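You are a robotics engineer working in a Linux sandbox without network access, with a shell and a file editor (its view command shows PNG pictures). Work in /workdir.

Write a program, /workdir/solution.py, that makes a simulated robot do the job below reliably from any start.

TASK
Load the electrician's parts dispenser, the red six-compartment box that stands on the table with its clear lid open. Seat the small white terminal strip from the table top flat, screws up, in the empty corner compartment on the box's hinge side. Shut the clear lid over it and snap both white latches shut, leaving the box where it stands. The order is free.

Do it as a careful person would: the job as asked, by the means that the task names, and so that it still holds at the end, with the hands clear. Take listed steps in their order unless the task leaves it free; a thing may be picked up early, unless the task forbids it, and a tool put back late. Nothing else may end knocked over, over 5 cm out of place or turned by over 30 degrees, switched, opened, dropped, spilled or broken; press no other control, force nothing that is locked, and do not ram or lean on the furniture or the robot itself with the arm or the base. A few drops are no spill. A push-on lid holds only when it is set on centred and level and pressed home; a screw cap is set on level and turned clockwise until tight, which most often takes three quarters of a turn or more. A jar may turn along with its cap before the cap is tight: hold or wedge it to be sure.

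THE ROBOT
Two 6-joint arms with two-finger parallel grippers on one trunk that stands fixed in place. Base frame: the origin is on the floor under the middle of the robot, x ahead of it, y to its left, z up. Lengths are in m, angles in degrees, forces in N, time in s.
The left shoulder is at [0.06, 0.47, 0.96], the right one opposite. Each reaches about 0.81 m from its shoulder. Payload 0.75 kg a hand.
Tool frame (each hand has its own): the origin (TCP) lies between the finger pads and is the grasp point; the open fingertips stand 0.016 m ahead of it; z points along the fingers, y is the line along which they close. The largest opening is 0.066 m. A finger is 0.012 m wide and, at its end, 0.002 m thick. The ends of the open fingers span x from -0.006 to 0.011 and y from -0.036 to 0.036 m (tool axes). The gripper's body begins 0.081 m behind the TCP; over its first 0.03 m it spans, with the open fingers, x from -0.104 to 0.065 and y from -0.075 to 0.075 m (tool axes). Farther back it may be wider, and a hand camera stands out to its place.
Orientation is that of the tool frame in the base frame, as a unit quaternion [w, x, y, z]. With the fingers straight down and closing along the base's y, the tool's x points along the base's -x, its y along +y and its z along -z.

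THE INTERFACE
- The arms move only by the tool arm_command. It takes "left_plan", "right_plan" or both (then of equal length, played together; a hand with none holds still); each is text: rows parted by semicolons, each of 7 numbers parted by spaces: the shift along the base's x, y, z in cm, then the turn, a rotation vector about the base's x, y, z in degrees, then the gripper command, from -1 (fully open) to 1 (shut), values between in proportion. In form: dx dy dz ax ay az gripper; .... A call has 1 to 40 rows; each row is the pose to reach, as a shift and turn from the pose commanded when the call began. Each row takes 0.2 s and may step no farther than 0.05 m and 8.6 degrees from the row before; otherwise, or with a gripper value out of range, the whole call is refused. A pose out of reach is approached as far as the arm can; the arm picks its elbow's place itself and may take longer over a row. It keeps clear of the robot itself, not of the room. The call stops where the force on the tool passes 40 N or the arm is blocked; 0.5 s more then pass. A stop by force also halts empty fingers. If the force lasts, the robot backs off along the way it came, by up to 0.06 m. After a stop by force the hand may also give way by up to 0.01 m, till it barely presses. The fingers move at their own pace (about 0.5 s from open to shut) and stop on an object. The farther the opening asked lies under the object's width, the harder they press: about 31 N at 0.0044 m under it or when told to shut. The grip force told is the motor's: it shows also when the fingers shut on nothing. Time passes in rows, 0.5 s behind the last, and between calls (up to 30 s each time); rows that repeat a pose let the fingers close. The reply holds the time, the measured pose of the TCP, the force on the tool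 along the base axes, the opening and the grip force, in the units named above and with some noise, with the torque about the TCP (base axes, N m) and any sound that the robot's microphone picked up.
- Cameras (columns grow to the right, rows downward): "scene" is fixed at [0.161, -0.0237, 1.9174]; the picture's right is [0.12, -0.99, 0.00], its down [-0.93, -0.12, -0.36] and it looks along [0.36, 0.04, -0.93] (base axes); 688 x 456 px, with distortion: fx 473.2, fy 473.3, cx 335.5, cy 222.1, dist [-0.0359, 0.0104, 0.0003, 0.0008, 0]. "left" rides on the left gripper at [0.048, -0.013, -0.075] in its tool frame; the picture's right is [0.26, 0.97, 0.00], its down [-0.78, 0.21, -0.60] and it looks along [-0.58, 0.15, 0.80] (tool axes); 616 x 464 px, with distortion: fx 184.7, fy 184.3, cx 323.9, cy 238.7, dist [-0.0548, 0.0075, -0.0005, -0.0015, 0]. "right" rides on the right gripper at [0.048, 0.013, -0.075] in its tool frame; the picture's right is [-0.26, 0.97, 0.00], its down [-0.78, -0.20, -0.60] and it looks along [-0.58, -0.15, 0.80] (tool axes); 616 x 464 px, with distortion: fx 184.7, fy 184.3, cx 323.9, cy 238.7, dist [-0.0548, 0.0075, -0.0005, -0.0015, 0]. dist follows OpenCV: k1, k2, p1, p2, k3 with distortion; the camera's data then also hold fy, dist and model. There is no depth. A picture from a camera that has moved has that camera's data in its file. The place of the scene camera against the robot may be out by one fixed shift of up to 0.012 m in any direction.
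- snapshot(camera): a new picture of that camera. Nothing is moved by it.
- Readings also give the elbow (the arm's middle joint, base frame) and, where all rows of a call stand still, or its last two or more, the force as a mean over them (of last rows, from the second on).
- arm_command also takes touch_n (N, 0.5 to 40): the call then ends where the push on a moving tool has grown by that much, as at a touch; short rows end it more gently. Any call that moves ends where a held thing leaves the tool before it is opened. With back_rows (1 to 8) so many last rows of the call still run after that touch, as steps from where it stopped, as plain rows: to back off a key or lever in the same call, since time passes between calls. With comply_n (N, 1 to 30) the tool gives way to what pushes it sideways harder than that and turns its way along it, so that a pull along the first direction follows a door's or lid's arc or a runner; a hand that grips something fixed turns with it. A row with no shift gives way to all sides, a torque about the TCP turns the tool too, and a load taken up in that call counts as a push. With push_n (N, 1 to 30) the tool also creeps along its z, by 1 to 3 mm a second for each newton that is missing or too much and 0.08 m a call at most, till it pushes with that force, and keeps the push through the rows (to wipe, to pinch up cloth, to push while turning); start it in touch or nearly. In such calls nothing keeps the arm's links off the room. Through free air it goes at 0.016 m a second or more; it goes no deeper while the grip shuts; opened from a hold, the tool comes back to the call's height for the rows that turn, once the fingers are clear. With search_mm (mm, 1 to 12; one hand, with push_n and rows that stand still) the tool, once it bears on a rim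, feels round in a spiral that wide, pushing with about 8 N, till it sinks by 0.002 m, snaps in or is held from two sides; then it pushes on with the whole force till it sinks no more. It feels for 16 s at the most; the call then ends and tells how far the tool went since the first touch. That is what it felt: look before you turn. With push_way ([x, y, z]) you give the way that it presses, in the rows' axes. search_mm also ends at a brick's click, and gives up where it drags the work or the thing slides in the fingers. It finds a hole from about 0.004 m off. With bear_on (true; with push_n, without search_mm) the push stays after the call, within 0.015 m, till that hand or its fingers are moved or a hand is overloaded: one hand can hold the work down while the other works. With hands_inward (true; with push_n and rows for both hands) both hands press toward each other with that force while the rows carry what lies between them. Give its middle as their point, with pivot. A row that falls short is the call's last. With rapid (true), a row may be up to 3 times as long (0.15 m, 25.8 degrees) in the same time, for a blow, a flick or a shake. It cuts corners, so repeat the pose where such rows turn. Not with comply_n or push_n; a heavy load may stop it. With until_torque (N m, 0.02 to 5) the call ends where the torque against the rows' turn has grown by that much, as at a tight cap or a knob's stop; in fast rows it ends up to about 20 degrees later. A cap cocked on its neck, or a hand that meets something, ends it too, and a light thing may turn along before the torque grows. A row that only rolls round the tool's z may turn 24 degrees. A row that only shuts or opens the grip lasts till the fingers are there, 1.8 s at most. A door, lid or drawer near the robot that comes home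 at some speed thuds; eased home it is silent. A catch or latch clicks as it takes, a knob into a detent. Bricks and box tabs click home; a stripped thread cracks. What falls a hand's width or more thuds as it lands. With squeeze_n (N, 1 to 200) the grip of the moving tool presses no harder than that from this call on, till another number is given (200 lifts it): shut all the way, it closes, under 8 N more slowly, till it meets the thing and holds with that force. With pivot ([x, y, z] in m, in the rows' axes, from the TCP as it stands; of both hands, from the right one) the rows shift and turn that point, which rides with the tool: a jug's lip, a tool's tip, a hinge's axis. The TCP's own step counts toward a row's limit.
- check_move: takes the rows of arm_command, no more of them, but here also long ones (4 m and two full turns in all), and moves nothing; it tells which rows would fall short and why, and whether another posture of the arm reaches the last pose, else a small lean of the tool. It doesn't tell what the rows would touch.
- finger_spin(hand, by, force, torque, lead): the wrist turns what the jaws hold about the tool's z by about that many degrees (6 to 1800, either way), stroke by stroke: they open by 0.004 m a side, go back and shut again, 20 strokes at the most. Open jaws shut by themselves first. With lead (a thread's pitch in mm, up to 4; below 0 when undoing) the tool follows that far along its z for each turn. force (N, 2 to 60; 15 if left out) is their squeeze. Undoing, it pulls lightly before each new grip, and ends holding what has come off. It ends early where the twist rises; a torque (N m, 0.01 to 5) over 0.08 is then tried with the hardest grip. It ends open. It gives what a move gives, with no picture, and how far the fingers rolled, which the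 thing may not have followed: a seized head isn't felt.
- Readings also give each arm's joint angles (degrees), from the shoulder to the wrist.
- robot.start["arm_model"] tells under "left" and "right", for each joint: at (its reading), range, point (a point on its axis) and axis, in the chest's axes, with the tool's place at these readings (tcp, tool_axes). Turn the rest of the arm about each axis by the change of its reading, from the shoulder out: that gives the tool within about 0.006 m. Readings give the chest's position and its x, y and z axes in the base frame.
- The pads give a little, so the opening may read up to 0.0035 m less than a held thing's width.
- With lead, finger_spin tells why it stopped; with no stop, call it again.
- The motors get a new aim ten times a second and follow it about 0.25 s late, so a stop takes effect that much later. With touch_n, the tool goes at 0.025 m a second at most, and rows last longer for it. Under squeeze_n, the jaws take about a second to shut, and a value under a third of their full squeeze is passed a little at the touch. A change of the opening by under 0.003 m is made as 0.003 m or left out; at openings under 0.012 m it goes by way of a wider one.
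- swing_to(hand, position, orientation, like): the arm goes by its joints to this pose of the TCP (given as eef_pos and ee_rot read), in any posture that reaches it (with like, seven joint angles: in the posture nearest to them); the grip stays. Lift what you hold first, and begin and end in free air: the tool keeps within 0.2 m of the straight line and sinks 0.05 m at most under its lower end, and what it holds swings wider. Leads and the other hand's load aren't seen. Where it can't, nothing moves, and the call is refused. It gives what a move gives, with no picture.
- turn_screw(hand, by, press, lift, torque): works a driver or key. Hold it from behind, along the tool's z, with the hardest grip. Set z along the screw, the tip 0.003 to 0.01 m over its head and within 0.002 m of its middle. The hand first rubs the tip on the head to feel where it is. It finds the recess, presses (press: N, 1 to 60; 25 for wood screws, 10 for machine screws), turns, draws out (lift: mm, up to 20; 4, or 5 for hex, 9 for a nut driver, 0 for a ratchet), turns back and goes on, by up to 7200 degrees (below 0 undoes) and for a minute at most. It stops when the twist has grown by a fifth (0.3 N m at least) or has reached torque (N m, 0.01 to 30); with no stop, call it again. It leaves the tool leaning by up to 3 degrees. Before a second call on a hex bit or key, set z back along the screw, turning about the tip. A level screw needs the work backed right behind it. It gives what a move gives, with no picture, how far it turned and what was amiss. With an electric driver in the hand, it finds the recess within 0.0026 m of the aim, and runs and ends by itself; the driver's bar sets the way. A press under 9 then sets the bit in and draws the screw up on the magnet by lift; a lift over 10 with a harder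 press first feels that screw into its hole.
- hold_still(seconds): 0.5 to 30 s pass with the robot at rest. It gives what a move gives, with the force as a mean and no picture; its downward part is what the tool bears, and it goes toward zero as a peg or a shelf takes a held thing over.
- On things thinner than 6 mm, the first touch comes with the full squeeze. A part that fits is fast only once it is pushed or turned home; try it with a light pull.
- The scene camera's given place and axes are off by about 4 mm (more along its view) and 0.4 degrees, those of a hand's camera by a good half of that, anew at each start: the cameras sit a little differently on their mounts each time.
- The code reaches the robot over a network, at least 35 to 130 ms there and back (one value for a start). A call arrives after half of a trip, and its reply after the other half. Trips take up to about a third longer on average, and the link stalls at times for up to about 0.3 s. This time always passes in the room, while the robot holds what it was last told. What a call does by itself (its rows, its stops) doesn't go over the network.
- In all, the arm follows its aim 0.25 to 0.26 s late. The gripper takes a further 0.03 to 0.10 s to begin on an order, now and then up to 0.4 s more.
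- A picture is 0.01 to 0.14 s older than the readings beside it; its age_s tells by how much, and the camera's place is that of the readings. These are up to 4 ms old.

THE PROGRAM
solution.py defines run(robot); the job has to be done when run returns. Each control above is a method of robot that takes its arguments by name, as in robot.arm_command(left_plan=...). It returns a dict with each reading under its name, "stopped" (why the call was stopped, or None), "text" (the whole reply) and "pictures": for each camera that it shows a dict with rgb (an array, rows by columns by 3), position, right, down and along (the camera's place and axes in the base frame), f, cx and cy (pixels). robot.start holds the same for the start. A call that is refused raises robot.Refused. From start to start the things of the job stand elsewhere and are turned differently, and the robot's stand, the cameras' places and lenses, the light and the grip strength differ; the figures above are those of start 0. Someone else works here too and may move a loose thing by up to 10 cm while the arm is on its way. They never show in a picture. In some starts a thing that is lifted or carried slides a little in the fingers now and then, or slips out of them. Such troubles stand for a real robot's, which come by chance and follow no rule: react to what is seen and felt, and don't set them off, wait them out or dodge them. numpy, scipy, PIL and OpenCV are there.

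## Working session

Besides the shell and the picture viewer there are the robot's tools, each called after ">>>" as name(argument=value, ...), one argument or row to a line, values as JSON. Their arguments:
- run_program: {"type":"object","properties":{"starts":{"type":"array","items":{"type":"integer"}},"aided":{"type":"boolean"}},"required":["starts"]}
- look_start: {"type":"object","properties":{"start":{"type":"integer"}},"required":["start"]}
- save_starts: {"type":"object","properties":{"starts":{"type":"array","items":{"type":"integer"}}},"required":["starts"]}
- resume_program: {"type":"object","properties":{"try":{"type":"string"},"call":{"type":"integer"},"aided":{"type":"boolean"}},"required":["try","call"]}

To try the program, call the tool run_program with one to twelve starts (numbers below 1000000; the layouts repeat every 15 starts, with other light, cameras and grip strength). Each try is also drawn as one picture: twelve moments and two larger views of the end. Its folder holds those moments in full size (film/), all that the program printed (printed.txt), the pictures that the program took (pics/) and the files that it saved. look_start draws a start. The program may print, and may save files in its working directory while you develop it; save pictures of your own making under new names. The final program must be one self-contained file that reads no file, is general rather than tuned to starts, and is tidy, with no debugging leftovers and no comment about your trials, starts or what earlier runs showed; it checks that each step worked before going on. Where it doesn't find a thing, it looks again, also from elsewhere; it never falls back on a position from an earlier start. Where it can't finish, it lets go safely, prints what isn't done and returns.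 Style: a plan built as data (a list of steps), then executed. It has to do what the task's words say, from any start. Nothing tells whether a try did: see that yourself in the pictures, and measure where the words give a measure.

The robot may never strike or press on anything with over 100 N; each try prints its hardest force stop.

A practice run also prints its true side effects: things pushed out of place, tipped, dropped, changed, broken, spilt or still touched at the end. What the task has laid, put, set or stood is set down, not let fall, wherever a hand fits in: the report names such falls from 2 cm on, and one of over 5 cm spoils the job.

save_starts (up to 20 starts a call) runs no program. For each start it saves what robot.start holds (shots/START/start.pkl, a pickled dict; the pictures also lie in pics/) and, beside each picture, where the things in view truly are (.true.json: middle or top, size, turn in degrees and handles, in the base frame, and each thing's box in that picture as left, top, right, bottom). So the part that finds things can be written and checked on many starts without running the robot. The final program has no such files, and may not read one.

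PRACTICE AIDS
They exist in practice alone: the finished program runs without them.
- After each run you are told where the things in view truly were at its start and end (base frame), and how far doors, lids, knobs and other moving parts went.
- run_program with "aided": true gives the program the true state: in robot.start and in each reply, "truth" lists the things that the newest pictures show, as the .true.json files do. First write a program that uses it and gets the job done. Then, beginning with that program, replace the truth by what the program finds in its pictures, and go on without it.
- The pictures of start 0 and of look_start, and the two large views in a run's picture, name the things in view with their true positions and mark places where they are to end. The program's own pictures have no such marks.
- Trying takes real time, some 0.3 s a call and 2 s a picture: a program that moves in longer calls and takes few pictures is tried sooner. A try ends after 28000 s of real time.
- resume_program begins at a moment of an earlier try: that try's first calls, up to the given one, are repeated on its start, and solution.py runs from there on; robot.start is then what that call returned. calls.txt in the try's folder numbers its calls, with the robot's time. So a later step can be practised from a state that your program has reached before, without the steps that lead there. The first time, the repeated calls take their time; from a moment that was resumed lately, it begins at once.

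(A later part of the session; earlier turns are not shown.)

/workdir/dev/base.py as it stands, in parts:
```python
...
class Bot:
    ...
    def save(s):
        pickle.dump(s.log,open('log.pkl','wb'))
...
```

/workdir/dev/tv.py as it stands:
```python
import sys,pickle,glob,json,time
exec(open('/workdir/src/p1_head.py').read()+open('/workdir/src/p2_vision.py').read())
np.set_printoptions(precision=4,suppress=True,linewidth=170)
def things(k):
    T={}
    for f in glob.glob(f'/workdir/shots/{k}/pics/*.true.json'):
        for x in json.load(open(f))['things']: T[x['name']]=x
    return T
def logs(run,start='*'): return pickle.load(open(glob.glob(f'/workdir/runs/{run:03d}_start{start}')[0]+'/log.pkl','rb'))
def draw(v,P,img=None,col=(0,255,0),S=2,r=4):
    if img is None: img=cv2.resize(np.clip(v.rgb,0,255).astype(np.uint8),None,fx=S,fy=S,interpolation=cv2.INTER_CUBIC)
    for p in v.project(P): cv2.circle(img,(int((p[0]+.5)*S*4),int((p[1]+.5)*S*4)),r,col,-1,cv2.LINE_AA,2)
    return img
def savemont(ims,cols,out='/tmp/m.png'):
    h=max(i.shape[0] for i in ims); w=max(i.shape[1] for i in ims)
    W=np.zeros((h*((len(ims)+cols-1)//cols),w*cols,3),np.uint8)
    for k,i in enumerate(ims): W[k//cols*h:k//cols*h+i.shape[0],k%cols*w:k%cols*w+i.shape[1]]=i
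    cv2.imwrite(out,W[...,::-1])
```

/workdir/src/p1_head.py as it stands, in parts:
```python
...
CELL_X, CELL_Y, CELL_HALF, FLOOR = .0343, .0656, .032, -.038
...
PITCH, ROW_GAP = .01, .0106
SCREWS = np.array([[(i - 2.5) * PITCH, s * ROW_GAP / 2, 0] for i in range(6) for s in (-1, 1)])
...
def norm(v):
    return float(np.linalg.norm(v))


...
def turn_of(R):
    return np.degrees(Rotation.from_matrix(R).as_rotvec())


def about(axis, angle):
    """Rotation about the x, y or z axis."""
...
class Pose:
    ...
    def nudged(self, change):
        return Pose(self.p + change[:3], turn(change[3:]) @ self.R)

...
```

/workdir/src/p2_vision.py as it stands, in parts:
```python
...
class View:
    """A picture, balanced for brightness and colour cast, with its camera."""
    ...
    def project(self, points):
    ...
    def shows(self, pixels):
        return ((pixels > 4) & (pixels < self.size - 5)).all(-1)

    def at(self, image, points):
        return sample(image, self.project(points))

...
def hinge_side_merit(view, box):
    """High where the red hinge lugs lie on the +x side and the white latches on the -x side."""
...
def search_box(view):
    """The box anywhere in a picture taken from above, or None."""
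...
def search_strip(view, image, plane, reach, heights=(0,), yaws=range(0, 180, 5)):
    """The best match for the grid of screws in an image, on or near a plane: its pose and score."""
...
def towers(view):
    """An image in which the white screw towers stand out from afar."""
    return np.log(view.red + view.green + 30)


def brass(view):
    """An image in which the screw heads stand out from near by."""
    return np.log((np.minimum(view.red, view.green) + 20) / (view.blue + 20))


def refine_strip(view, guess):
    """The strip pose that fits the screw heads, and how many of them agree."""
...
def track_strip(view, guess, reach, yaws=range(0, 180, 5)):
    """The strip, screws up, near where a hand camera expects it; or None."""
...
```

View /workdir/start0/pics/000_scene.png

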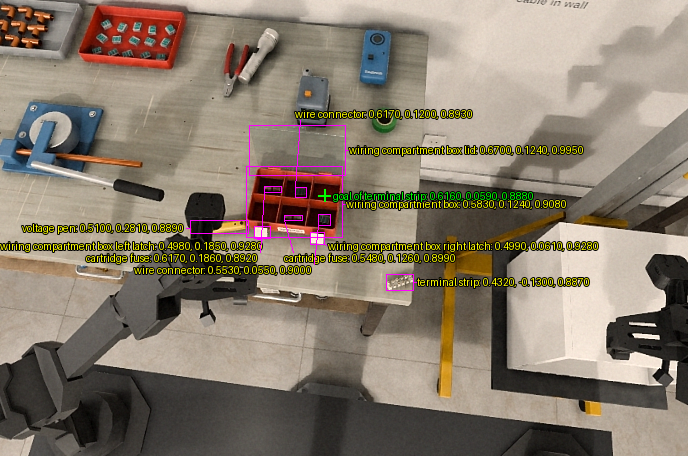

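```bash
cd /workdir/dev; cat > t2.py <<'E'
from tv import *
ims=[]
for k in range(15):
    S=pickle.load(open(f'/workdir/shots/{k}/start.pkl','rb')); v=View(S['pictures']['scene']); T=things(k)
    s=T['terminal strip']; uv=v.project(np.array(s['centre'])).astype(int)
    im=np.clip(v.rgb,0,255).astype(np.uint8)[uv[1]-30:uv[1]+30,uv[0]-30:uv[0]+30]
    ims.append(cv2.resize(im,None,fx=5,fy=5,interpolation=cv2.INTER_CUBIC))
savemont(ims,5)
E
python3 t2.py
```

```text
(no output)
```

View /tmp/m.png

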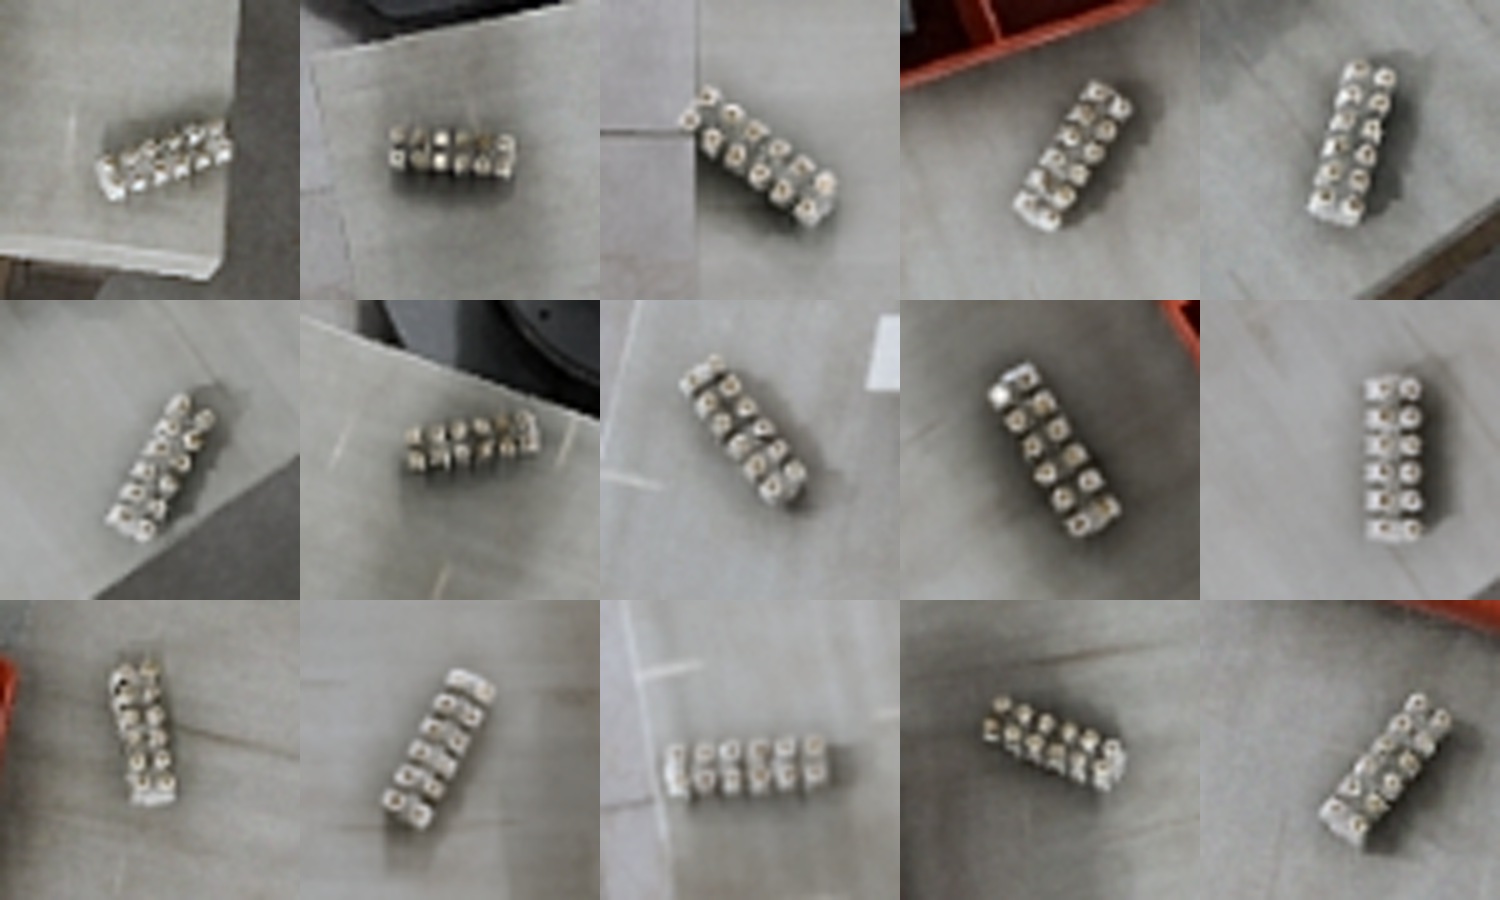

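>>> save_starts(
  starts=[15,16,17,18,19,20,21,22,23,24,25,26,27,28,29,30,31,32,33,34],
)

```text
shots/15: start.pkl, pics/000_scene.true.json, pics/000_right.true.json, pics/000_left.true.json
shots/16: start.pkl, pics/000_scene.true.json, pics/000_right.true.json, pics/000_left.true.json
shots/17: start.pkl, pics/000_scene.true.json, pics/000_right.true.json, pics/000_left.true.json
shots/18: start.pkl, pics/000_scene.true.json, pics/000_right.true.json, pics/000_left.true.json
shots/19: start.pkl, pics/000_scene.true.json, pics/000_right.true.json, pics/000_left.true.json
shots/20: start.pkl, pics/000_scene.true.json, pics/000_right.true.json, pics/000_left.true.json
shots/21: start.pkl, pics/000_scene.true.json, pics/000_right.true.json, pics/000_left.true.json
shots/22: start.pkl, pics/000_scene.true.json, pics/000_right.true.json, pics/000_left.true.json
shots/23: start.pkl, pics/000_scene.true.json, pics/000_right.true.json, pics/000_left.true.json
shots/24: start.pkl, pics/000_scene.true.json, pics/000_right.true.json, pics/000_left.true.json
shots/25: start.pkl, pics/000_scene.true.json, pics/000_right.true.json, pics/000_left.true.json
shots/26: start.pkl, pics/000_scene.true.json, pics/000_right.true.json, pics/000_left.true.json
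shots/27: start.pkl, pics/000_scene.true.json, pics/000_right.true.json, pics/000_left.true.json
shots/28: start.pkl, pics/000_scene.true.json, pics/000_right.true.json, pics/000_left.true.json
shots/29: start.pkl, pics/000_scene.true.json, pics/000_right.true.json, pics/000_left.true.json
shots/30: start.pkl, pics/000_scene.true.json, pics/000_right.true.json, pics/000_left.true.json
shots/31: start.pkl, pics/000_scene.true.json, pics/000_right.true.json, pics/000_left.true.json
shots/32: start.pkl, pics/000_scene.true.json, pics/000_right.true.json, pics/000_left.true.json
shots/33: start.pkl, pics/000_scene.true.json, pics/000_right.true.json, pics/000_left.true.json
shots/34: start.pkl, pics/000_scene.true.json, pics/000_right.true.json, pics/000_left.true.json
```

>>> save_starts(
  starts=[35,36,37,38,39,40,41,42,43,44,45,46,47,48,49,50,51,52,53,54],
)

```text
shots/35: start.pkl, pics/000_scene.true.json, pics/000_right.true.json, pics/000_left.true.json
shots/36: start.pkl, pics/000_scene.true.json, pics/000_right.true.json, pics/000_left.true.json
shots/37: start.pkl, pics/000_scene.true.json, pics/000_right.true.json, pics/000_left.true.json
shots/38: start.pkl, pics/000_scene.true.json, pics/000_right.true.json, pics/000_left.true.json
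shots/39: start.pkl, pics/000_scene.true.json, pics/000_right.true.json, pics/000_left.true.json
shots/40: start.pkl, pics/000_scene.true.json, pics/000_right.true.json, pics/000_left.true.json
shots/41: start.pkl, pics/000_scene.true.json, pics/000_right.true.json, pics/000_left.true.json
shots/42: start.pkl, pics/000_scene.true.json, pics/000_right.true.json, pics/000_left.true.json
shots/43: start.pkl, pics/000_scene.true.json, pics/000_right.true.json, pics/000_left.true.json
shots/44: start.pkl, pics/000_scene.true.json, pics/000_right.true.json, pics/000_left.true.json
shots/45: start.pkl, pics/000_scene.true.json, pics/000_right.true.json, pics/000_left.true.json
shots/46: start.pkl, pics/000_scene.true.json, pics/000_right.true.json, pics/000_left.true.json
shots/47: start.pkl, pics/000_scene.true.json, pics/000_right.true.json, pics/000_left.true.json
shots/48: start.pkl, pics/000_scene.true.json, pics/000_right.true.json, pics/000_left.true.json
shots/49: start.pkl, pics/000_scene.true.json, pics/000_right.true.json, pics/000_left.true.json
shots/50: start.pkl, pics/000_scene.true.json, pics/000_right.true.json, pics/000_left.true.json
shots/51: start.pkl, pics/000_scene.true.json, pics/000_right.true.json, pics/000_left.true.json
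shots/52: start.pkl, pics/000_scene.true.json, pics/000_right.true.json, pics/000_left.true.json
shots/53: start.pkl, pics/000_scene.true.json, pics/000_right.true.json, pics/000_left.true.json
shots/54: start.pkl, pics/000_scene.true.json, pics/000_right.true.json, pics/000_left.true.json
```

```bash
cd /workdir/dev; cat > t3.py <<'E'
from tv import *
# cache of views, boxes and truth; mean rectified picture of the strip
out={}
acc=[];ims=[]
for k in range(55):
    S=pickle.load(open(f'/workdir/shots/{k}/start.pkl','rb')); v=View(S['pictures']['scene']); T=things(k)
    g=np.array(T['empty corner of the wiring compartment box']['top']); s=T['terminal strip']
    box=search_box(v)
    if box is None: print(k,'no box'); continue
    tr=Pose(np.array(s['centre'])+[0,0,.008],about('z',s['yaw']))
    st,sc=search_strip(v,towers(v),tr,.025,yaws=np.arange(-3,3.1,1))
    m=hinge_side_merit(v,box)-hinge_side_merit(v,box@Pose(R=about('z',180)))
    print(k,((box@[CELL_X,-CELL_Y,FLOOR]-g)*1000).round(),turn_of(box.R).round(1),round(m),((st.p-tr.p)*1000).round(),round(sc,2),S['pictures']['scene']['rgb'].shape,round(v.focal[0]),v.camera.p.round(2), s['centre'],s['yaw'])
    out[k]=(box.p,box.R,st.p,st.R)
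    P=np.stack(np.meshgrid(np.arange(-.045,.045,.00025),np.arange(-.025,.025,.00025),[0]),-1)[:,:,0]
    acc.append(np.stack([v.at(c,st@P) for c in(v.red,v.green,v.blue)],-1))
pickle.dump(out,open('/tmp/scene_fits.pkl','wb'))
A=np.mean(acc,0); np.save('/tmp/meanstrip.npy',A)
y=(A[...,0]+A[...,1])/2-A[...,2]
savemont([cv2.resize(np.clip((A-100)*2.5,0,255).astype(np.uint8),None,fx=2,fy=2),cv2.resize(np.dstack([np.clip(y*6,0,255).astype(np.uint8)]*3),None,fx=2,fy=2)],2)
E
python3 t3.py
```

```text
0 [-4. -3. 12.] [-1.5  6.2 -0. ] 143 [-5. -4.  0.] 1.44 (456, 688, 3) 473 [ 0.16 -0.02  1.92] [0.432, -0.13, 0.887] -64.0
1 [-0. -2.  6.] [-1.6  9.1  0.2] 183 [-3.  1.  0.] 1.7 (456, 688, 3) 448 [ 0.58 -0.03  1.95] [0.451, -0.051, 0.887] -106.0
2 [0. 0. 4.] [-1.2  7.3  1. ] 190 [-1.  2.  0.] 1.82 (456, 688, 3) 594 [ 0.62 -0.13  1.9 ] [0.457, -0.187, 0.887] -127.0
3 [ 5. -3.  9.] [-2.1  6.6 -0.2] 136 [2. 0. 0.] 1.89 (456, 688, 3) 594 [ 0.36 -0.09  2.03] [0.555, -0.071, 0.887] 39.0
4 [ 3.  5. -4.] [-0.2  5.9  0.4] 147 [2. 2. 0.] 1.31 (456, 688, 3) 587 [ 0.21 -0.23  1.93] [0.538, -0.114, 0.887] 38.0
5 [-0. -4.  1.] [-0.6  6.  -0.1] 123 [-3. -6.  0.] 1.49 (456, 688, 3) 524 [ 0.27 -0.11  1.94] [0.487, -0.133, 0.887] -154.0
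6 [-7.  4. 19.] [-4.3 10.7  0.9] 186 [-7.  6.  0.] 1.96 (456, 688, 3) 467 [0.57 0.03 1.92] [0.371, -0.033, 0.887] 119.0
7 [-4.  4. 13.] [-1.   6.4  0.4] 157 [-7.  5.  0.] 1.98 (456, 688, 3) 594 [ 0.52 -0.18  1.97] [0.442, 0.083, 0.887] 139.0
8 [-1. -1. 10.] [-2.3  7.7  0.3] 211 [-1. -1.  0.] 2.0 (456, 688, 3) 594 [ 0.57 -0.02  1.92] [0.554, -0.033, 0.887] 1.0
9 [10. -9.  8.] [-2.5  5.9 -0. ] 131 [ 8. -7.  0.] 1.83 (456, 688, 3) 567 [ 0.32 -0.07  1.93] [0.492, -0.152, 0.887] -125.0
10 [ 1.  6. 14.] [-0.   6.7  0.5] 106 [8. 6. 0.] 1.46 (456, 688, 3) 521 [ 0.12 -0.02  1.86] [0.602, -0.081, 0.887] -162.0
11 [-1. -6.  8.] [-1.6  6.1  0.7] 207 [-2. -4.  0.] 1.98 (456, 688, 3) 566 [ 0.57 -0.1   1.93] [0.498, -0.091, 0.887] 152.0
12 [-3. -4. -1.] [-1.3  6.9  0.3] 156 [-5. -6.  0.] 1.93 (456, 688, 3) 594 [ 0.38 -0.21  1.98] [0.425, 0.014, 0.887] 173.0
13 [ 5. -0. -4.] [-0.9  6.4  0.3] 139 [ 4. -1.  0.] 1.99 (456, 688, 3) 533 [ 0.08 -0.07  1.88] [0.569, -0.049, 0.887] 56.0
14 [12. -3.  5.] [-0.6  7.5  0.3] 176 [ 9. -2.  0.] 1.28 (456, 688, 3) 594 [ 0.54 -0.21  1.97] [0.556, 0.063, 0.887] -113.0
15 [ 4. -9. 16.] [-2.1  6.3  0.5] 211 [ 3. -2.  0.] 1.99 (456, 688, 3) 575 [ 0.63 -0.34  1.91] [0.432, -0.13, 0.887] -64.0
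16 [1. 3. 4.] [-0.   6.4  0.2] 181 [1. 5. 0.] 1.88 (456, 688, 3) 594 [ 0.53 -0.44  1.91] [0.451, -0.051, 0.887] -106.0
17 [ 3.  4. -2.] [-0.6  6.4  0.5] 136 [6. 1. 0.] 1.56 (456, 688, 3) 594 [ 0.38 -0.35  1.92] [0.457, -0.187, 0.887] -127.0
18 [-1.  2.  7.] [-0.5  6.2  0.1] 136 [-0.  2.  0.] 1.71 (456, 688, 3) 594 [-0.02 -0.02  2.2 ] [0.555, -0.071, 0.887] 39.0
19 [ 2. -7.  1.] [-0.7  8.6  0.4] 203 [ 3. -8.  0.] 1.95 (456, 688, 3) 594 [ 0.55 -0.15  1.94] [0.538, -0.114, 0.887] 38.0
20 [-11.  -3.   8.] [-1.9  8.4  0.5] 190 [-13.  -1.   0.] 1.98 (456, 688, 3) 587 [ 0.63 -0.04  1.92] [0.487, -0.133, 0.887] -154.0
21 [10. 17.  1.] [ 0.3  6.4 -0.1] 139 [10. 18.  0.] 1.97 (456, 688, 3) 594 [ 0.35 -0.24  1.96] [0.371, -0.033, 0.887] 119.0
22 [-2. -6. 22.] [-2.1  6.9  0.7] 199 [-6.  0.  0.] 1.93 (456, 688, 3) 512 [ 0.66 -0.21  1.92] [0.442, 0.083, 0.887] 139.0
23 [ 3. -0.  9.] [-2.3  8.   0.9] 180 [ 4. -2.  0.] 1.97 (456, 688, 3) 594 [ 0.52 -0.03  1.93] [0.554, -0.033, 0.887] 1.0
24 [8. 1. 1.] [0.4 6.1 0.6] 103 [6. 2. 0.] 1.98 (456, 688, 3) 521 [0.32 0.11 1.88] [0.492, -0.152, 0.887] -125.0
25 [1. 1. 5.] [-0.8  6.   0.2] 111 [0. 5. 0.] 1.5 (456, 688, 3) 594 [ 0.42 -0.39  1.9 ] [0.602, -0.081, 0.887] -162.0
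26 [ 0. -3. -6.] [-0.6  6.2  0.5] 119 [-0. -1.  0.] 1.9 (456, 688, 3) 594 [ 0.33 -0.1   1.95] [0.498, -0.091, 0.887] 152.0
27 [-1.  3.  1.] [-0.4  6.2  0.3] 196 [-3.  1.  0.] 1.93 (456, 688, 3) 573 [ 0.61 -0.28  1.95] [0.425, 0.014, 0.887] 173.0
28 [-5. -1.  1.] [-1.8  6.6 -0.1] 138 [-4. -1.  0.] 1.95 (456, 688, 3) 551 [ 0.19 -0.02  1.92] [0.569, -0.049, 0.887] 56.0
29 [ 4. -1.  5.] [-0.4  6.3  0.2] 142 [ 5. -0.  0.] 1.53 (456, 688, 3) 454 [ 0.13 -0.21  1.92] [0.556, 0.063, 0.887] -113.0
30 [-11.  -0.   9.] [-1.3  6.2  0.6] 226 [-11.   1.   0.] 1.83 (456, 688, 3) 548 [ 0.71 -0.24  1.91] [0.432, -0.13, 0.887] -64.0
31 [-3.  2.  1.] [-0.6  6.3  0.2] 111 [-2.  1.  0.] 1.84 (456, 688, 3) 561 [ 0.25 -0.26  1.94] [0.451, -0.051, 0.887] -106.0
32 [7. 1. 9.] [ 1.4 -6.6  0.4] 214 [1. 3. 0.] 1.86 (456, 688, 3) 473 [0.58 0.05 1.88] [0.457, -0.187, 0.887] -127.0
33 [-5. -1.  9.] [-0.9  7.4  0.2] 150 [-6.  1.  0.] 1.96 (456, 688, 3) 594 [0.34 0.1  2.02] [0.555, -0.071, 0.887] 39.0
34 [-0. -3. 26.] [-1.   6.1  0.5] 223 [-3.  9.  0.] 1.35 (456, 688, 3) 594 [ 0.58 -0.42  1.89] [0.538, -0.114, 0.887] 38.0
35 [ 7. -3.  7.] [-0.5  6.9  0.4] 175 [ 8. -6.  0.] 1.99 (456, 688, 3) 594 [ 0.5  -0.09  1.94] [0.487, -0.133, 0.887] -154.0
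36 [2. 7. 8.] [-0.5  8.   1. ] 191 [4. 9. 0.] 1.94 (456, 688, 3) 594 [ 0.54 -0.28  1.93] [0.371, -0.033, 0.887] 119.0
37 [-5. -8.  3.] [-0.7  6.9  0.3] 189 [-6. -7.  0.] 1.98 (456, 688, 3) 594 [ 0.64 -0.09  1.95] [0.442, 0.083, 0.887] 139.0
38 [ 3.  4. -1.] [-0.3  6.3  0.3] 147 [2. 5. 0.] 1.57 (456, 688, 3) 555 [ 0.07 -0.17  1.88] [0.554, -0.033, 0.887] 1.0
39 [7. 4. 6.] [0.  6.7 0.5] 126 [8. 3. 0.] 1.94 (456, 688, 3) 534 [ 0.31 -0.01  1.92] [0.492, -0.152, 0.887] -125.0
40 [2. 2. 6.] [-0.9  6.1  0.6] 137 [2. 4. 0.] 1.95 (456, 688, 3) 594 [ 0.37 -0.09  1.93] [0.602, -0.081, 0.887] -162.0
41 [2. 8. 2.] [0.1 5.9 0.2] 135 [0. 9. 0.] 1.99 (456, 688, 3) 594 [ 0.28 -0.24  1.94] [0.498, -0.091, 0.887] 152.0
42 [-11.  -3.  -0.] [-0.5  6.9  0.5] 170 [-13.  -6.   0.] 1.98 (456, 688, 3) 594 [ 0.45 -0.19  1.98] [0.425, 0.014, 0.887] 173.0
43 [-6. -4. 18.] [-2.3  6.9  0.8] 207 [-8. -2.  0.] 1.94 (456, 688, 3) 537 [ 0.57 -0.01  1.93] [0.569, -0.049, 0.887] 56.0
44 [5. 7. 8.] [-0.8  5.6  0.2] 224 [18.  2.  0.] 1.11 (456, 688, 3) 513 [ 0.64 -0.18  1.95] [0.556, 0.063, 0.887] -113.0
45 [-1. 14.  6.] [-0.   7.5  0.4] 162 [-1. 15.  0.] 1.96 (456, 688, 3) 594 [ 0.57 -0.24  1.95] [0.432, -0.13, 0.887] -64.0
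46 [ 3. 10. 14.] [ 1.7 -2.2 -0.1] 159 [-1.  9.  0.] 1.56 (456, 688, 3) 479 [0.69 0.09 1.92] [0.451, -0.051, 0.887] -106.0
47 [-1. -4.  9.] [-0.6  5.9  0.5] 170 [-1. -5.  0.] 1.89 (456, 688, 3) 565 [ 0.65 -0.27  1.88] [0.457, -0.187, 0.887] -127.0
48 [-3. -6.  7.] [-1.4  6.7  1. ] 160 [-5. -3.  0.] 1.6 (456, 688, 3) 552 [ 0.55 -0.28  1.91] [0.555, -0.071, 0.887] 39.0
49 [7. 5. 9.] [-0.8  6.2  0.3] 177 [14. -5.  0.] 1.39 (456, 688, 3) 594 [ 0.47 -0.27  1.94] [0.538, -0.114, 0.887] 38.0
50 [ 4. -4.  0.] [-0.5  5.8  0.3] 111 [ 4. -7.  0.] 1.77 (456, 688, 3) 594 [ 0.38 -0.22  1.95] [0.487, -0.133, 0.887] -154.0
51 [0. 4. 3.] [-0.3  6.1 -0.1] 142 [-4.  5.  0.] 1.95 (456, 688, 3) 506 [ 0.08 -0.14  1.92] [0.371, -0.033, 0.887] 119.0
52 [ 3.  3. 11.] [-4.1  2.1  0.4] 207 [1. 4. 0.] 1.97 (456, 688, 3) 594 [0.7  0.02 2.29] [0.442, 0.083, 0.887] 139.0
53 [4. 4. 4.] [-0.5  6.4  0.5] 160 [3. 3. 0.] 1.99 (456, 688, 3) 594 [ 0.56 -0.24  1.93] [0.554, -0.033, 0.887] 1.0
54 [6. 0. 2.] [-0.6  6.2  0.3] 92 [16. -8.  0.] 1.25 (456, 688, 3) 594 [ 0.28 -0.3   1.92] [0.492, -0.152, 0.887] -125.0
```

View /tmp/m.png

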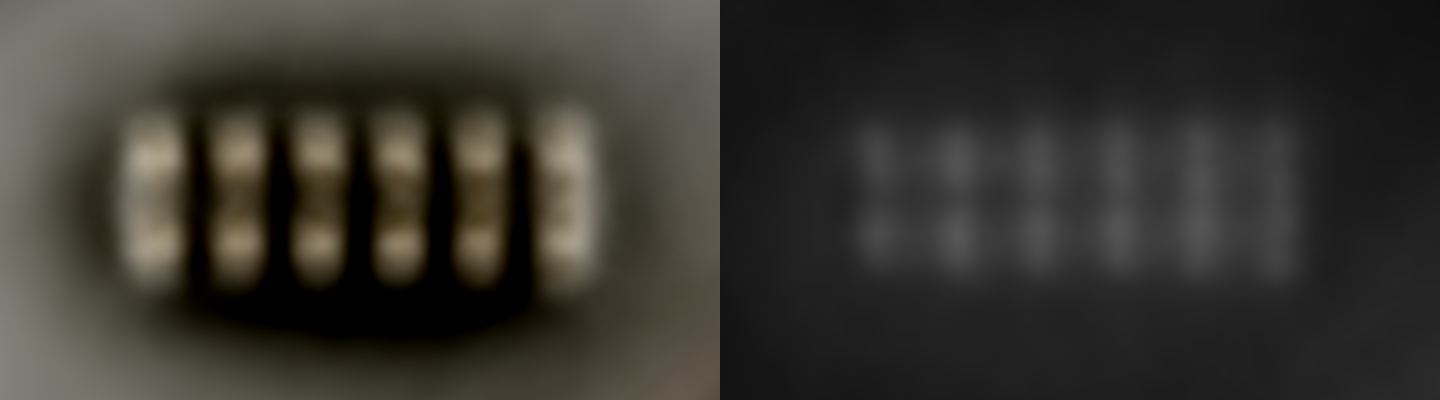

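```bash
cd /workdir/dev; cat > t4.py <<'E'
from tv import *
F=pickle.load(open('/tmp/scene_fits.pkl','rb'))
def templ(yaw,cell,sx,sy):
    n=int(.036/cell); g=np.arange(-n,n+1)*cell; X,Y=np.meshgrid(g,g,indexing='ij'); P=np.stack([X,Y,0*X],-1)@about('z',yaw)
    T=sum(np.exp(-.5*(((P[...,0]-s[0])/sx)**2+((P[...,1]-s[1])/sy)**2)) for s in SCREWS)
    W=((abs(P[...,0])<.033)&(abs(P[...,1])<.013)).astype(np.float32)
    return T.astype(np.float32),W
def band(a,cell,s1,s2): return cv2.GaussianBlur(a,(0,0),s1/cell)-cv2.GaussianBlur(a,(0,0),s2/cell)
def score(v,image,plane,reach,cell=.0015,s1=.0016,s2=.004,sx=.0025,sy=.003,sat=.1,eps=.01):
    span=np.arange(-reach,reach,cell); flat=np.stack(np.meshgrid(span,span,[0],indexing='ij'),-1)[:,:,0]
    px=v.project(plane@flat).astype(np.float32); top=cv2.remap(image,px[...,0],px[...,1],cv2.INTER_LINEAR)
    sp=np.tanh(band(top,cell,s1,s2)/sat)*sat*v.shows(px).astype(np.float32)
    best=np.full(sp.shape,-1,np.float32); by=np.zeros(sp.shape)
    for yaw in range(0,180,6):
        T,W=templ(yaw,cell,sx,sy); T=band(T,cell,s1,s2)*W; T/=np.sqrt((T*T).sum())
        s=cv2.filter2D(sp,-1,T)/np.sqrt(np.maximum(cv2.filter2D(sp*sp,-1,W),0)+eps**2*W.sum())
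        by[s>best]=yaw; best=np.maximum(best,s)
    return best,by,plane@flat
def img(v,k): return (np.log(v.red+v.green+30)+k*np.clip(np.log((np.minimum(v.red,v.green)+20)/(v.blue+20)),0,.4)).astype(np.float32)
if __name__=='__main__':
  V={}
  for k in F:
    S=pickle.load(open(f'/workdir/shots/{k}/start.pkl','rb')); V[k]=View(S['pictures']['scene'])
  for kk,kw in eval(sys.argv[1]):
    R=[];t=time.time()
    for k,(bp,bR,sp,sR) in F.items():
        v=V[k]; b,by,P=score(v,img(v,kk),Pose(bp+[-.03,-.08,-.04]),.33,**kw)
        near=np.linalg.norm(P[...,:2]-sp[:2],axis=2)<.035
        R.append((b[near].max(),b[~near].max()))
    R=np.array(R); d=R[:,0]-R[:,1]
    print(kk,kw,'true min/med',R[:,0].min().round(2),np.median(R[:,0]).round(2),'false med/max',np.median(R[:,1]).round(2),R[:,1].max().round(2),'fails',np.where(d<0)[0],np.sort(d)[:5].round(2),round((time.time()-t)/55,2),flush=True)
E
python3 t4.py "[(0,{}),(1,{}),(2,{}),(1,dict(s1=.001)),(1,dict(s2=.003)),(1,dict(sat=.04)),(1,dict(sy=.004))]"
```

```text
0 {} true min/med 0.6 0.73 false med/max 0.53 0.57 fails [] [0.08 0.1  0.11 0.11 0.11] 3.86
1 {} true min/med 0.63 0.75 false med/max 0.51 0.57 fails [] [0.11 0.12 0.15 0.15 0.16] 3.89
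Still running in the background as job /tmp/bash_jobs.1000/7676ee4c3455 (pid 3042).
```

```bash
kill -- -$(cat /tmp/bash_jobs.1000/7676ee4c3455/pid); cat /tmp/bash_jobs.1000/7676ee4c3455/stdout; cd /workdir/dev; cat > t5.py <<'E'
from tv import *
ims=[]
for run,idx in((3,16),(3,18),(4,13),(4,15)):
    tag,d=logs(run)[idx]; v=View(list(d['pictures'].values())[0]); print(tag,v.camera.p,v.camera.R[:,2],v.size,v.focal)
    g=Pose([.432,-.13,.895],about('z',-64)); t=time.time(); st=track_strip(v,g,.03)
    print(time.time()-t, None if st is None else ((st.p-g.p)*1000,turn_of(st.R),refine_strip(v,st)[1]))
    uv=v.project((st or g).p).astype(int); im=draw(v,(st or g)@SCREWS,S=4,r=6); y,x=max(0,uv[1]*4-300),max(0,uv[0]*4-360)
    ims.append(im[y:y+600,x:x+720])
savemont(ims,2)
E
python3 t5.py
```

```text
0 {} true min/med 0.6 0.73 false med/max 0.53 0.57 fails [] [0.08 0.1  0.11 0.11 0.11] 3.86
1 {} true min/med 0.63 0.75 false med/max 0.51 0.57 fails [] [0.11 0.12 0.15 0.15 0.16] 3.89
snap right  [ 0.3728 -0.1437  1.0233] [ 0.6906  0.159  -0.7056] [616 464] [184.7 184.3]
0.5682382583618164 (array([-1.2667,  7.5031, -1.8647]), array([  4.9345,   4.5036, 112.9001]), 12)
snap right  [ 0.4473 -0.1917  1.0029] [-0.1922  0.7125 -0.6748] [616 464] [184.7 184.3]
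0.3558316230773926 (array([-3.4003,  5.567 , -5.3386]), array([  2.1861,   4.2466, -66.583 ]), 12)
snap right  [ 0.4581 -0.0856  1.0781] [ 0.0765  0.1982 -0.9772] [616 464] [184.7 184.3]
0.19490456581115723 (array([-0.7052,  5.0693, -1.7819]), array([  5.6679,  -4.0994, -65.993 ]), 12)
snap right  [ 0.4057 -0.0693  1.0756] [ 0.7236  0.0313 -0.6895] [616 464] [184.7 184.3]
0.19361567497253418 (array([-6.0384, 17.0846, -5.7877]), array([ -2.7141,  -3.6069, -66.5071]), 10)
```

View /tmp/m.png

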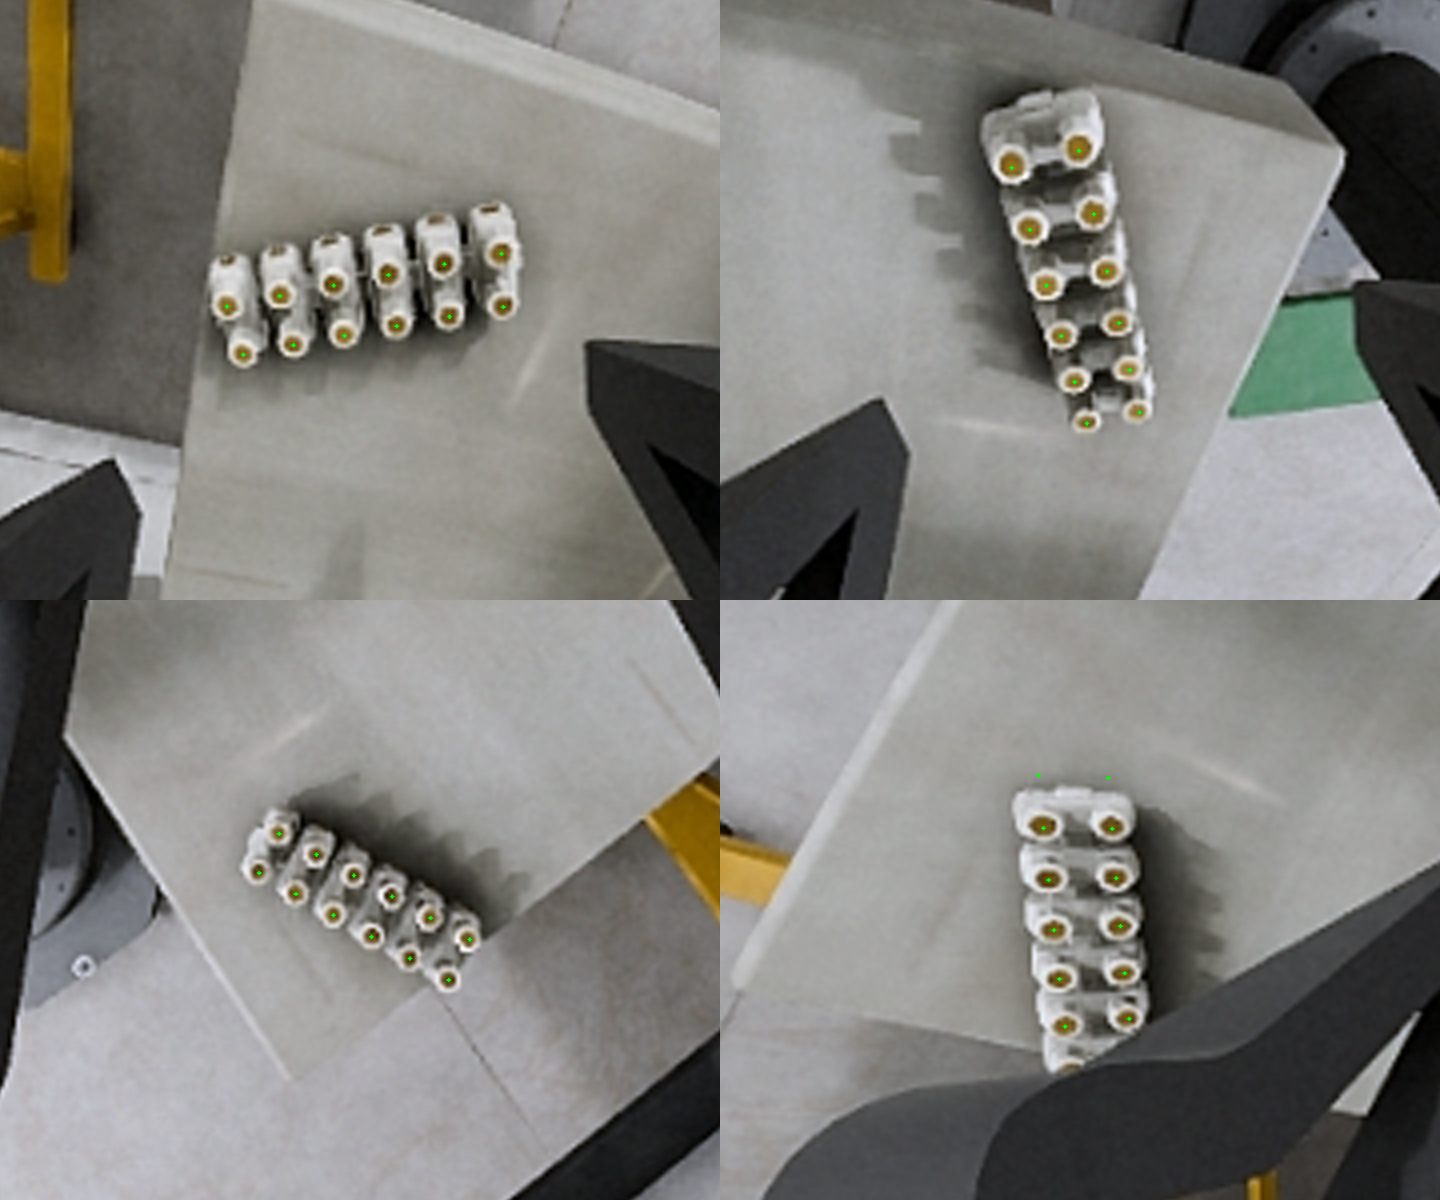

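```bash
cd /workdir/dev; cat > t6.py <<'E'
from tv import *
S=pickle.load(open('/workdir/shots/0/start.pkl','rb'))
print(S['arm_model']['left'])
for k in range(0,15):
    S=pickle.load(open(f'/workdir/shots/{k}/start.pkl','rb')); print(k,S['left_eef_pos'],S['left_joint angles'],S['right_eef_pos'],S['right_joint angles'])
for run,idx in((3,16),(3,18),(4,13)):
    tag,d=logs(run)[idx]; v=View(list(d['pictures'].values())[0])
    g=Pose([.432,-.13,.895],about('z',-64)); strip=track_strip(v,g,.03); image=brass(v)
    span = np.arange(-.004, .0041, .0004)
    patch = np.array([[x, y, 0] for x in span for y in span if np.hypot(x, y) < .0041])
    points = strip @ (SCREWS[:, None] + patch); values = v.at(image, points)
    low, high = np.percentile(values, 20, axis=1), values.max(1)
    weights = np.maximum(values - (.6 * low + .4 * high)[:, None], 1e-6)
    found = v.project((points * weights[..., None]).sum(1) / weights.sum(1)[:, None])
    f=least_squares(lambda x:(v.project(strip.nudged(np.r_[x[:3]/1e3,x[3:6]])@(SCREWS*[1,x[6],1]))-found).ravel(),np.r_[np.zeros(6),1])
    print(f.x,f.x[6]*ROW_GAP,f.fun.std(),(high-low).round(2))
E
python3 t6.py
```

```text
{'at': [49.46, 10.97, 0.0, 48.25, 0.01, 121.41, 49.37], 'range': [[-175.0, 175.0], [-104.0, 70.0], [0.0, 0.0], [2.0, 178.0], [-175.0, 175.0], [-105.0, 126.0], [-175.0, 175.0]], 'point': [[0.06, 0.47, -0.048], [0.06, 0.47, 0.0], [0.06, 0.47, 0.0], [0.1351, 0.3822, 0.2832], [0.2468, 0.2516, 0.3855], [0.3026, 0.1863, 0.4367], [0.3019, 0.1872, 0.332]], 'axis': [[0.0, 0.0, -1.0], [0.76, 0.65, 0.0], [0.0, 0.0, 0.0], [0.76, 0.65, 0.0], [-0.5584, 0.6529, -0.5118], [0.76, 0.6499, -0.0001], [0.0072, -0.0082, 0.9999]], 'slides': [False, False, False, False, False, False, False], 'tcp': [0.3013, 0.188, 0.237], 'tool_axes': [[-1.0, 0.0009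, 0.0064], [0.0009, 1.0, 0.0082], [-0.0064, 0.0082, -0.9999]]}
0 [0.3013, 0.188, 1.1969] [49.5, 11.0, 0.0, 48.2, 0.0, 121.4, 49.4] [0.3005, -0.4698, 1.1588] [0.0, -19.3, 0.0, 90.7, 0.1, 108.9, 0.1]
1 [0.3036, 0.2883, 1.1976] [36.7, -4.3, 0.0, 67.8, 0.0, 117.0, 36.7] [0.3001, -0.4703, 1.1583] [-0.1, -19.3, 0.0, 90.8, 0.1, 108.9, -0.1]
2 [0.3002, 0.1894, 1.197] [49.5, 10.5, 0.0, 48.9, 0.0, 121.3, 49.4] [0.3007, -0.4699, 1.1589] [0.0, -19.3, 0.0, 90.7, 0.1, 108.8, 0.1]
3 [0.3007, 0.4703, 1.1587] [-0.1, -19.3, 0.0, 90.7, 0.0, 108.9, -0.3] [0.3005, -0.4696, 1.1579] [0.1, -19.2, 0.0, 90.8, 0.0, 108.9, 0.1]
4 [0.2567, 0.1358, 1.1967] [59.5, 15.7, 0.0, 41.2, 0.1, 123.7, 59.5] [0.3003, -0.4703, 1.1585] [0.0, -19.3, 0.0, 90.8, -0.1, 108.9, -0.2]
5 [0.2528, 0.1425, 1.1966] [59.5, 13.5, 0.0, 44.7, 0.0, 122.6, 59.4] [0.3006, -0.4705, 1.1584] [0.0, -19.2, 0.0, 90.7, -0.1, 108.9, 0.2]
6 [0.296, 0.1954, 1.1973] [49.3, 8.6, 0.0, 51.6, 0.0, 120.4, 49.2] [0.3002, -0.4707, 1.1581] [-0.1, -19.3, 0.0, 90.8, -0.1, 108.9, 0.2]
7 [0.2683, 0.2321, 1.1976] [48.8, -1.8, 0.0, 64.9, -0.1, 117.4, 48.7] [0.3007, -0.4704, 1.1586] [0.0, -19.2, 0.0, 90.7, -0.1, 108.9, -0.2]
8 [0.2813, 0.2164, 1.1975] [48.9, 2.6, 0.0, 59.5, 0.0, 118.4, 48.9] [0.3008, -0.4702, 1.1584] [0.0, -19.2, 0.0, 90.7, 0.0, 108.9, -0.2]
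9 [0.2531, 0.1422, 1.1973] [59.5, 13.6, 0.0, 44.3, 0.0, 122.7, 59.4] [0.3003, -0.4703, 1.1584] [0.0, -19.3, 0.0, 90.7, -0.1, 108.9, 0.0]
10 [0.3016, 0.1863, 1.197] [49.6, 11.4, 0.0, 47.6, 0.0, 121.6, 49.5] [0.3001, -0.4703, 1.1586] [0.0, -19.3, 0.0, 90.7, -0.1, 108.9, -0.2]
11 [0.2927, 0.1999, 1.1976] [49.2, 7.2, 0.0, 53.5, 0.0, 119.8, 49.2] [0.3006, -0.4702, 1.1586] [0.0, -19.3, 0.0, 90.7, -0.1, 108.9, -0.2]
12 [0.2869, 0.2081, 1.1973] [49.0, 4.9, 0.0, 56.6, 0.1, 119.1, 49.0] [0.3005, -0.4697, 1.1581] [0.0, -19.2, 0.0, 90.8, 0.1, 108.9, 0.1]
13 [0.2802, 0.2167, 1.1974] [49.0, 2.4, 0.0, 59.8, 0.1, 118.3, 48.8] [0.3006, -0.4697, 1.1579] [0.0, -19.2, 0.0, 90.8, 0.1, 108.9, 0.1]
14 [0.2721, 0.2271, 1.1973] [48.8, -0.4, 0.0, 63.4, 0.1, 117.7, 48.8] [0.3006, -0.4703, 1.1583] [-0.1, -19.2, 0.0, 90.7, 0.1, 108.9, -0.2]
[ 0.0323  0.0246 -0.1212  2.8957 -6.0173 -0.0154  0.9394] 0.009957175985368718 0.057120297440737204 [0.71 0.76 0.7  0.81 0.69 0.87 0.78 0.87 0.75 0.82 0.8  0.87]
[ 0.7046 -2.4153  4.3121 -2.9316 -2.7397 -0.6297  0.941 ] 0.009974988368634665 0.060535290424892065 [0.56 0.65 0.55 0.65 0.72 0.69 0.81 0.72 1.01 0.88 0.93 0.94]
[ 0.2952  0.275   1.5999 -0.7414  9.784  -0.5879  0.9363] 0.009924343649792477 0.08665231360995068 [0.62 0.59 0.71 0.59 0.69 0.63 0.65 0.58 0.69 0.67 0.69 0.72]
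```

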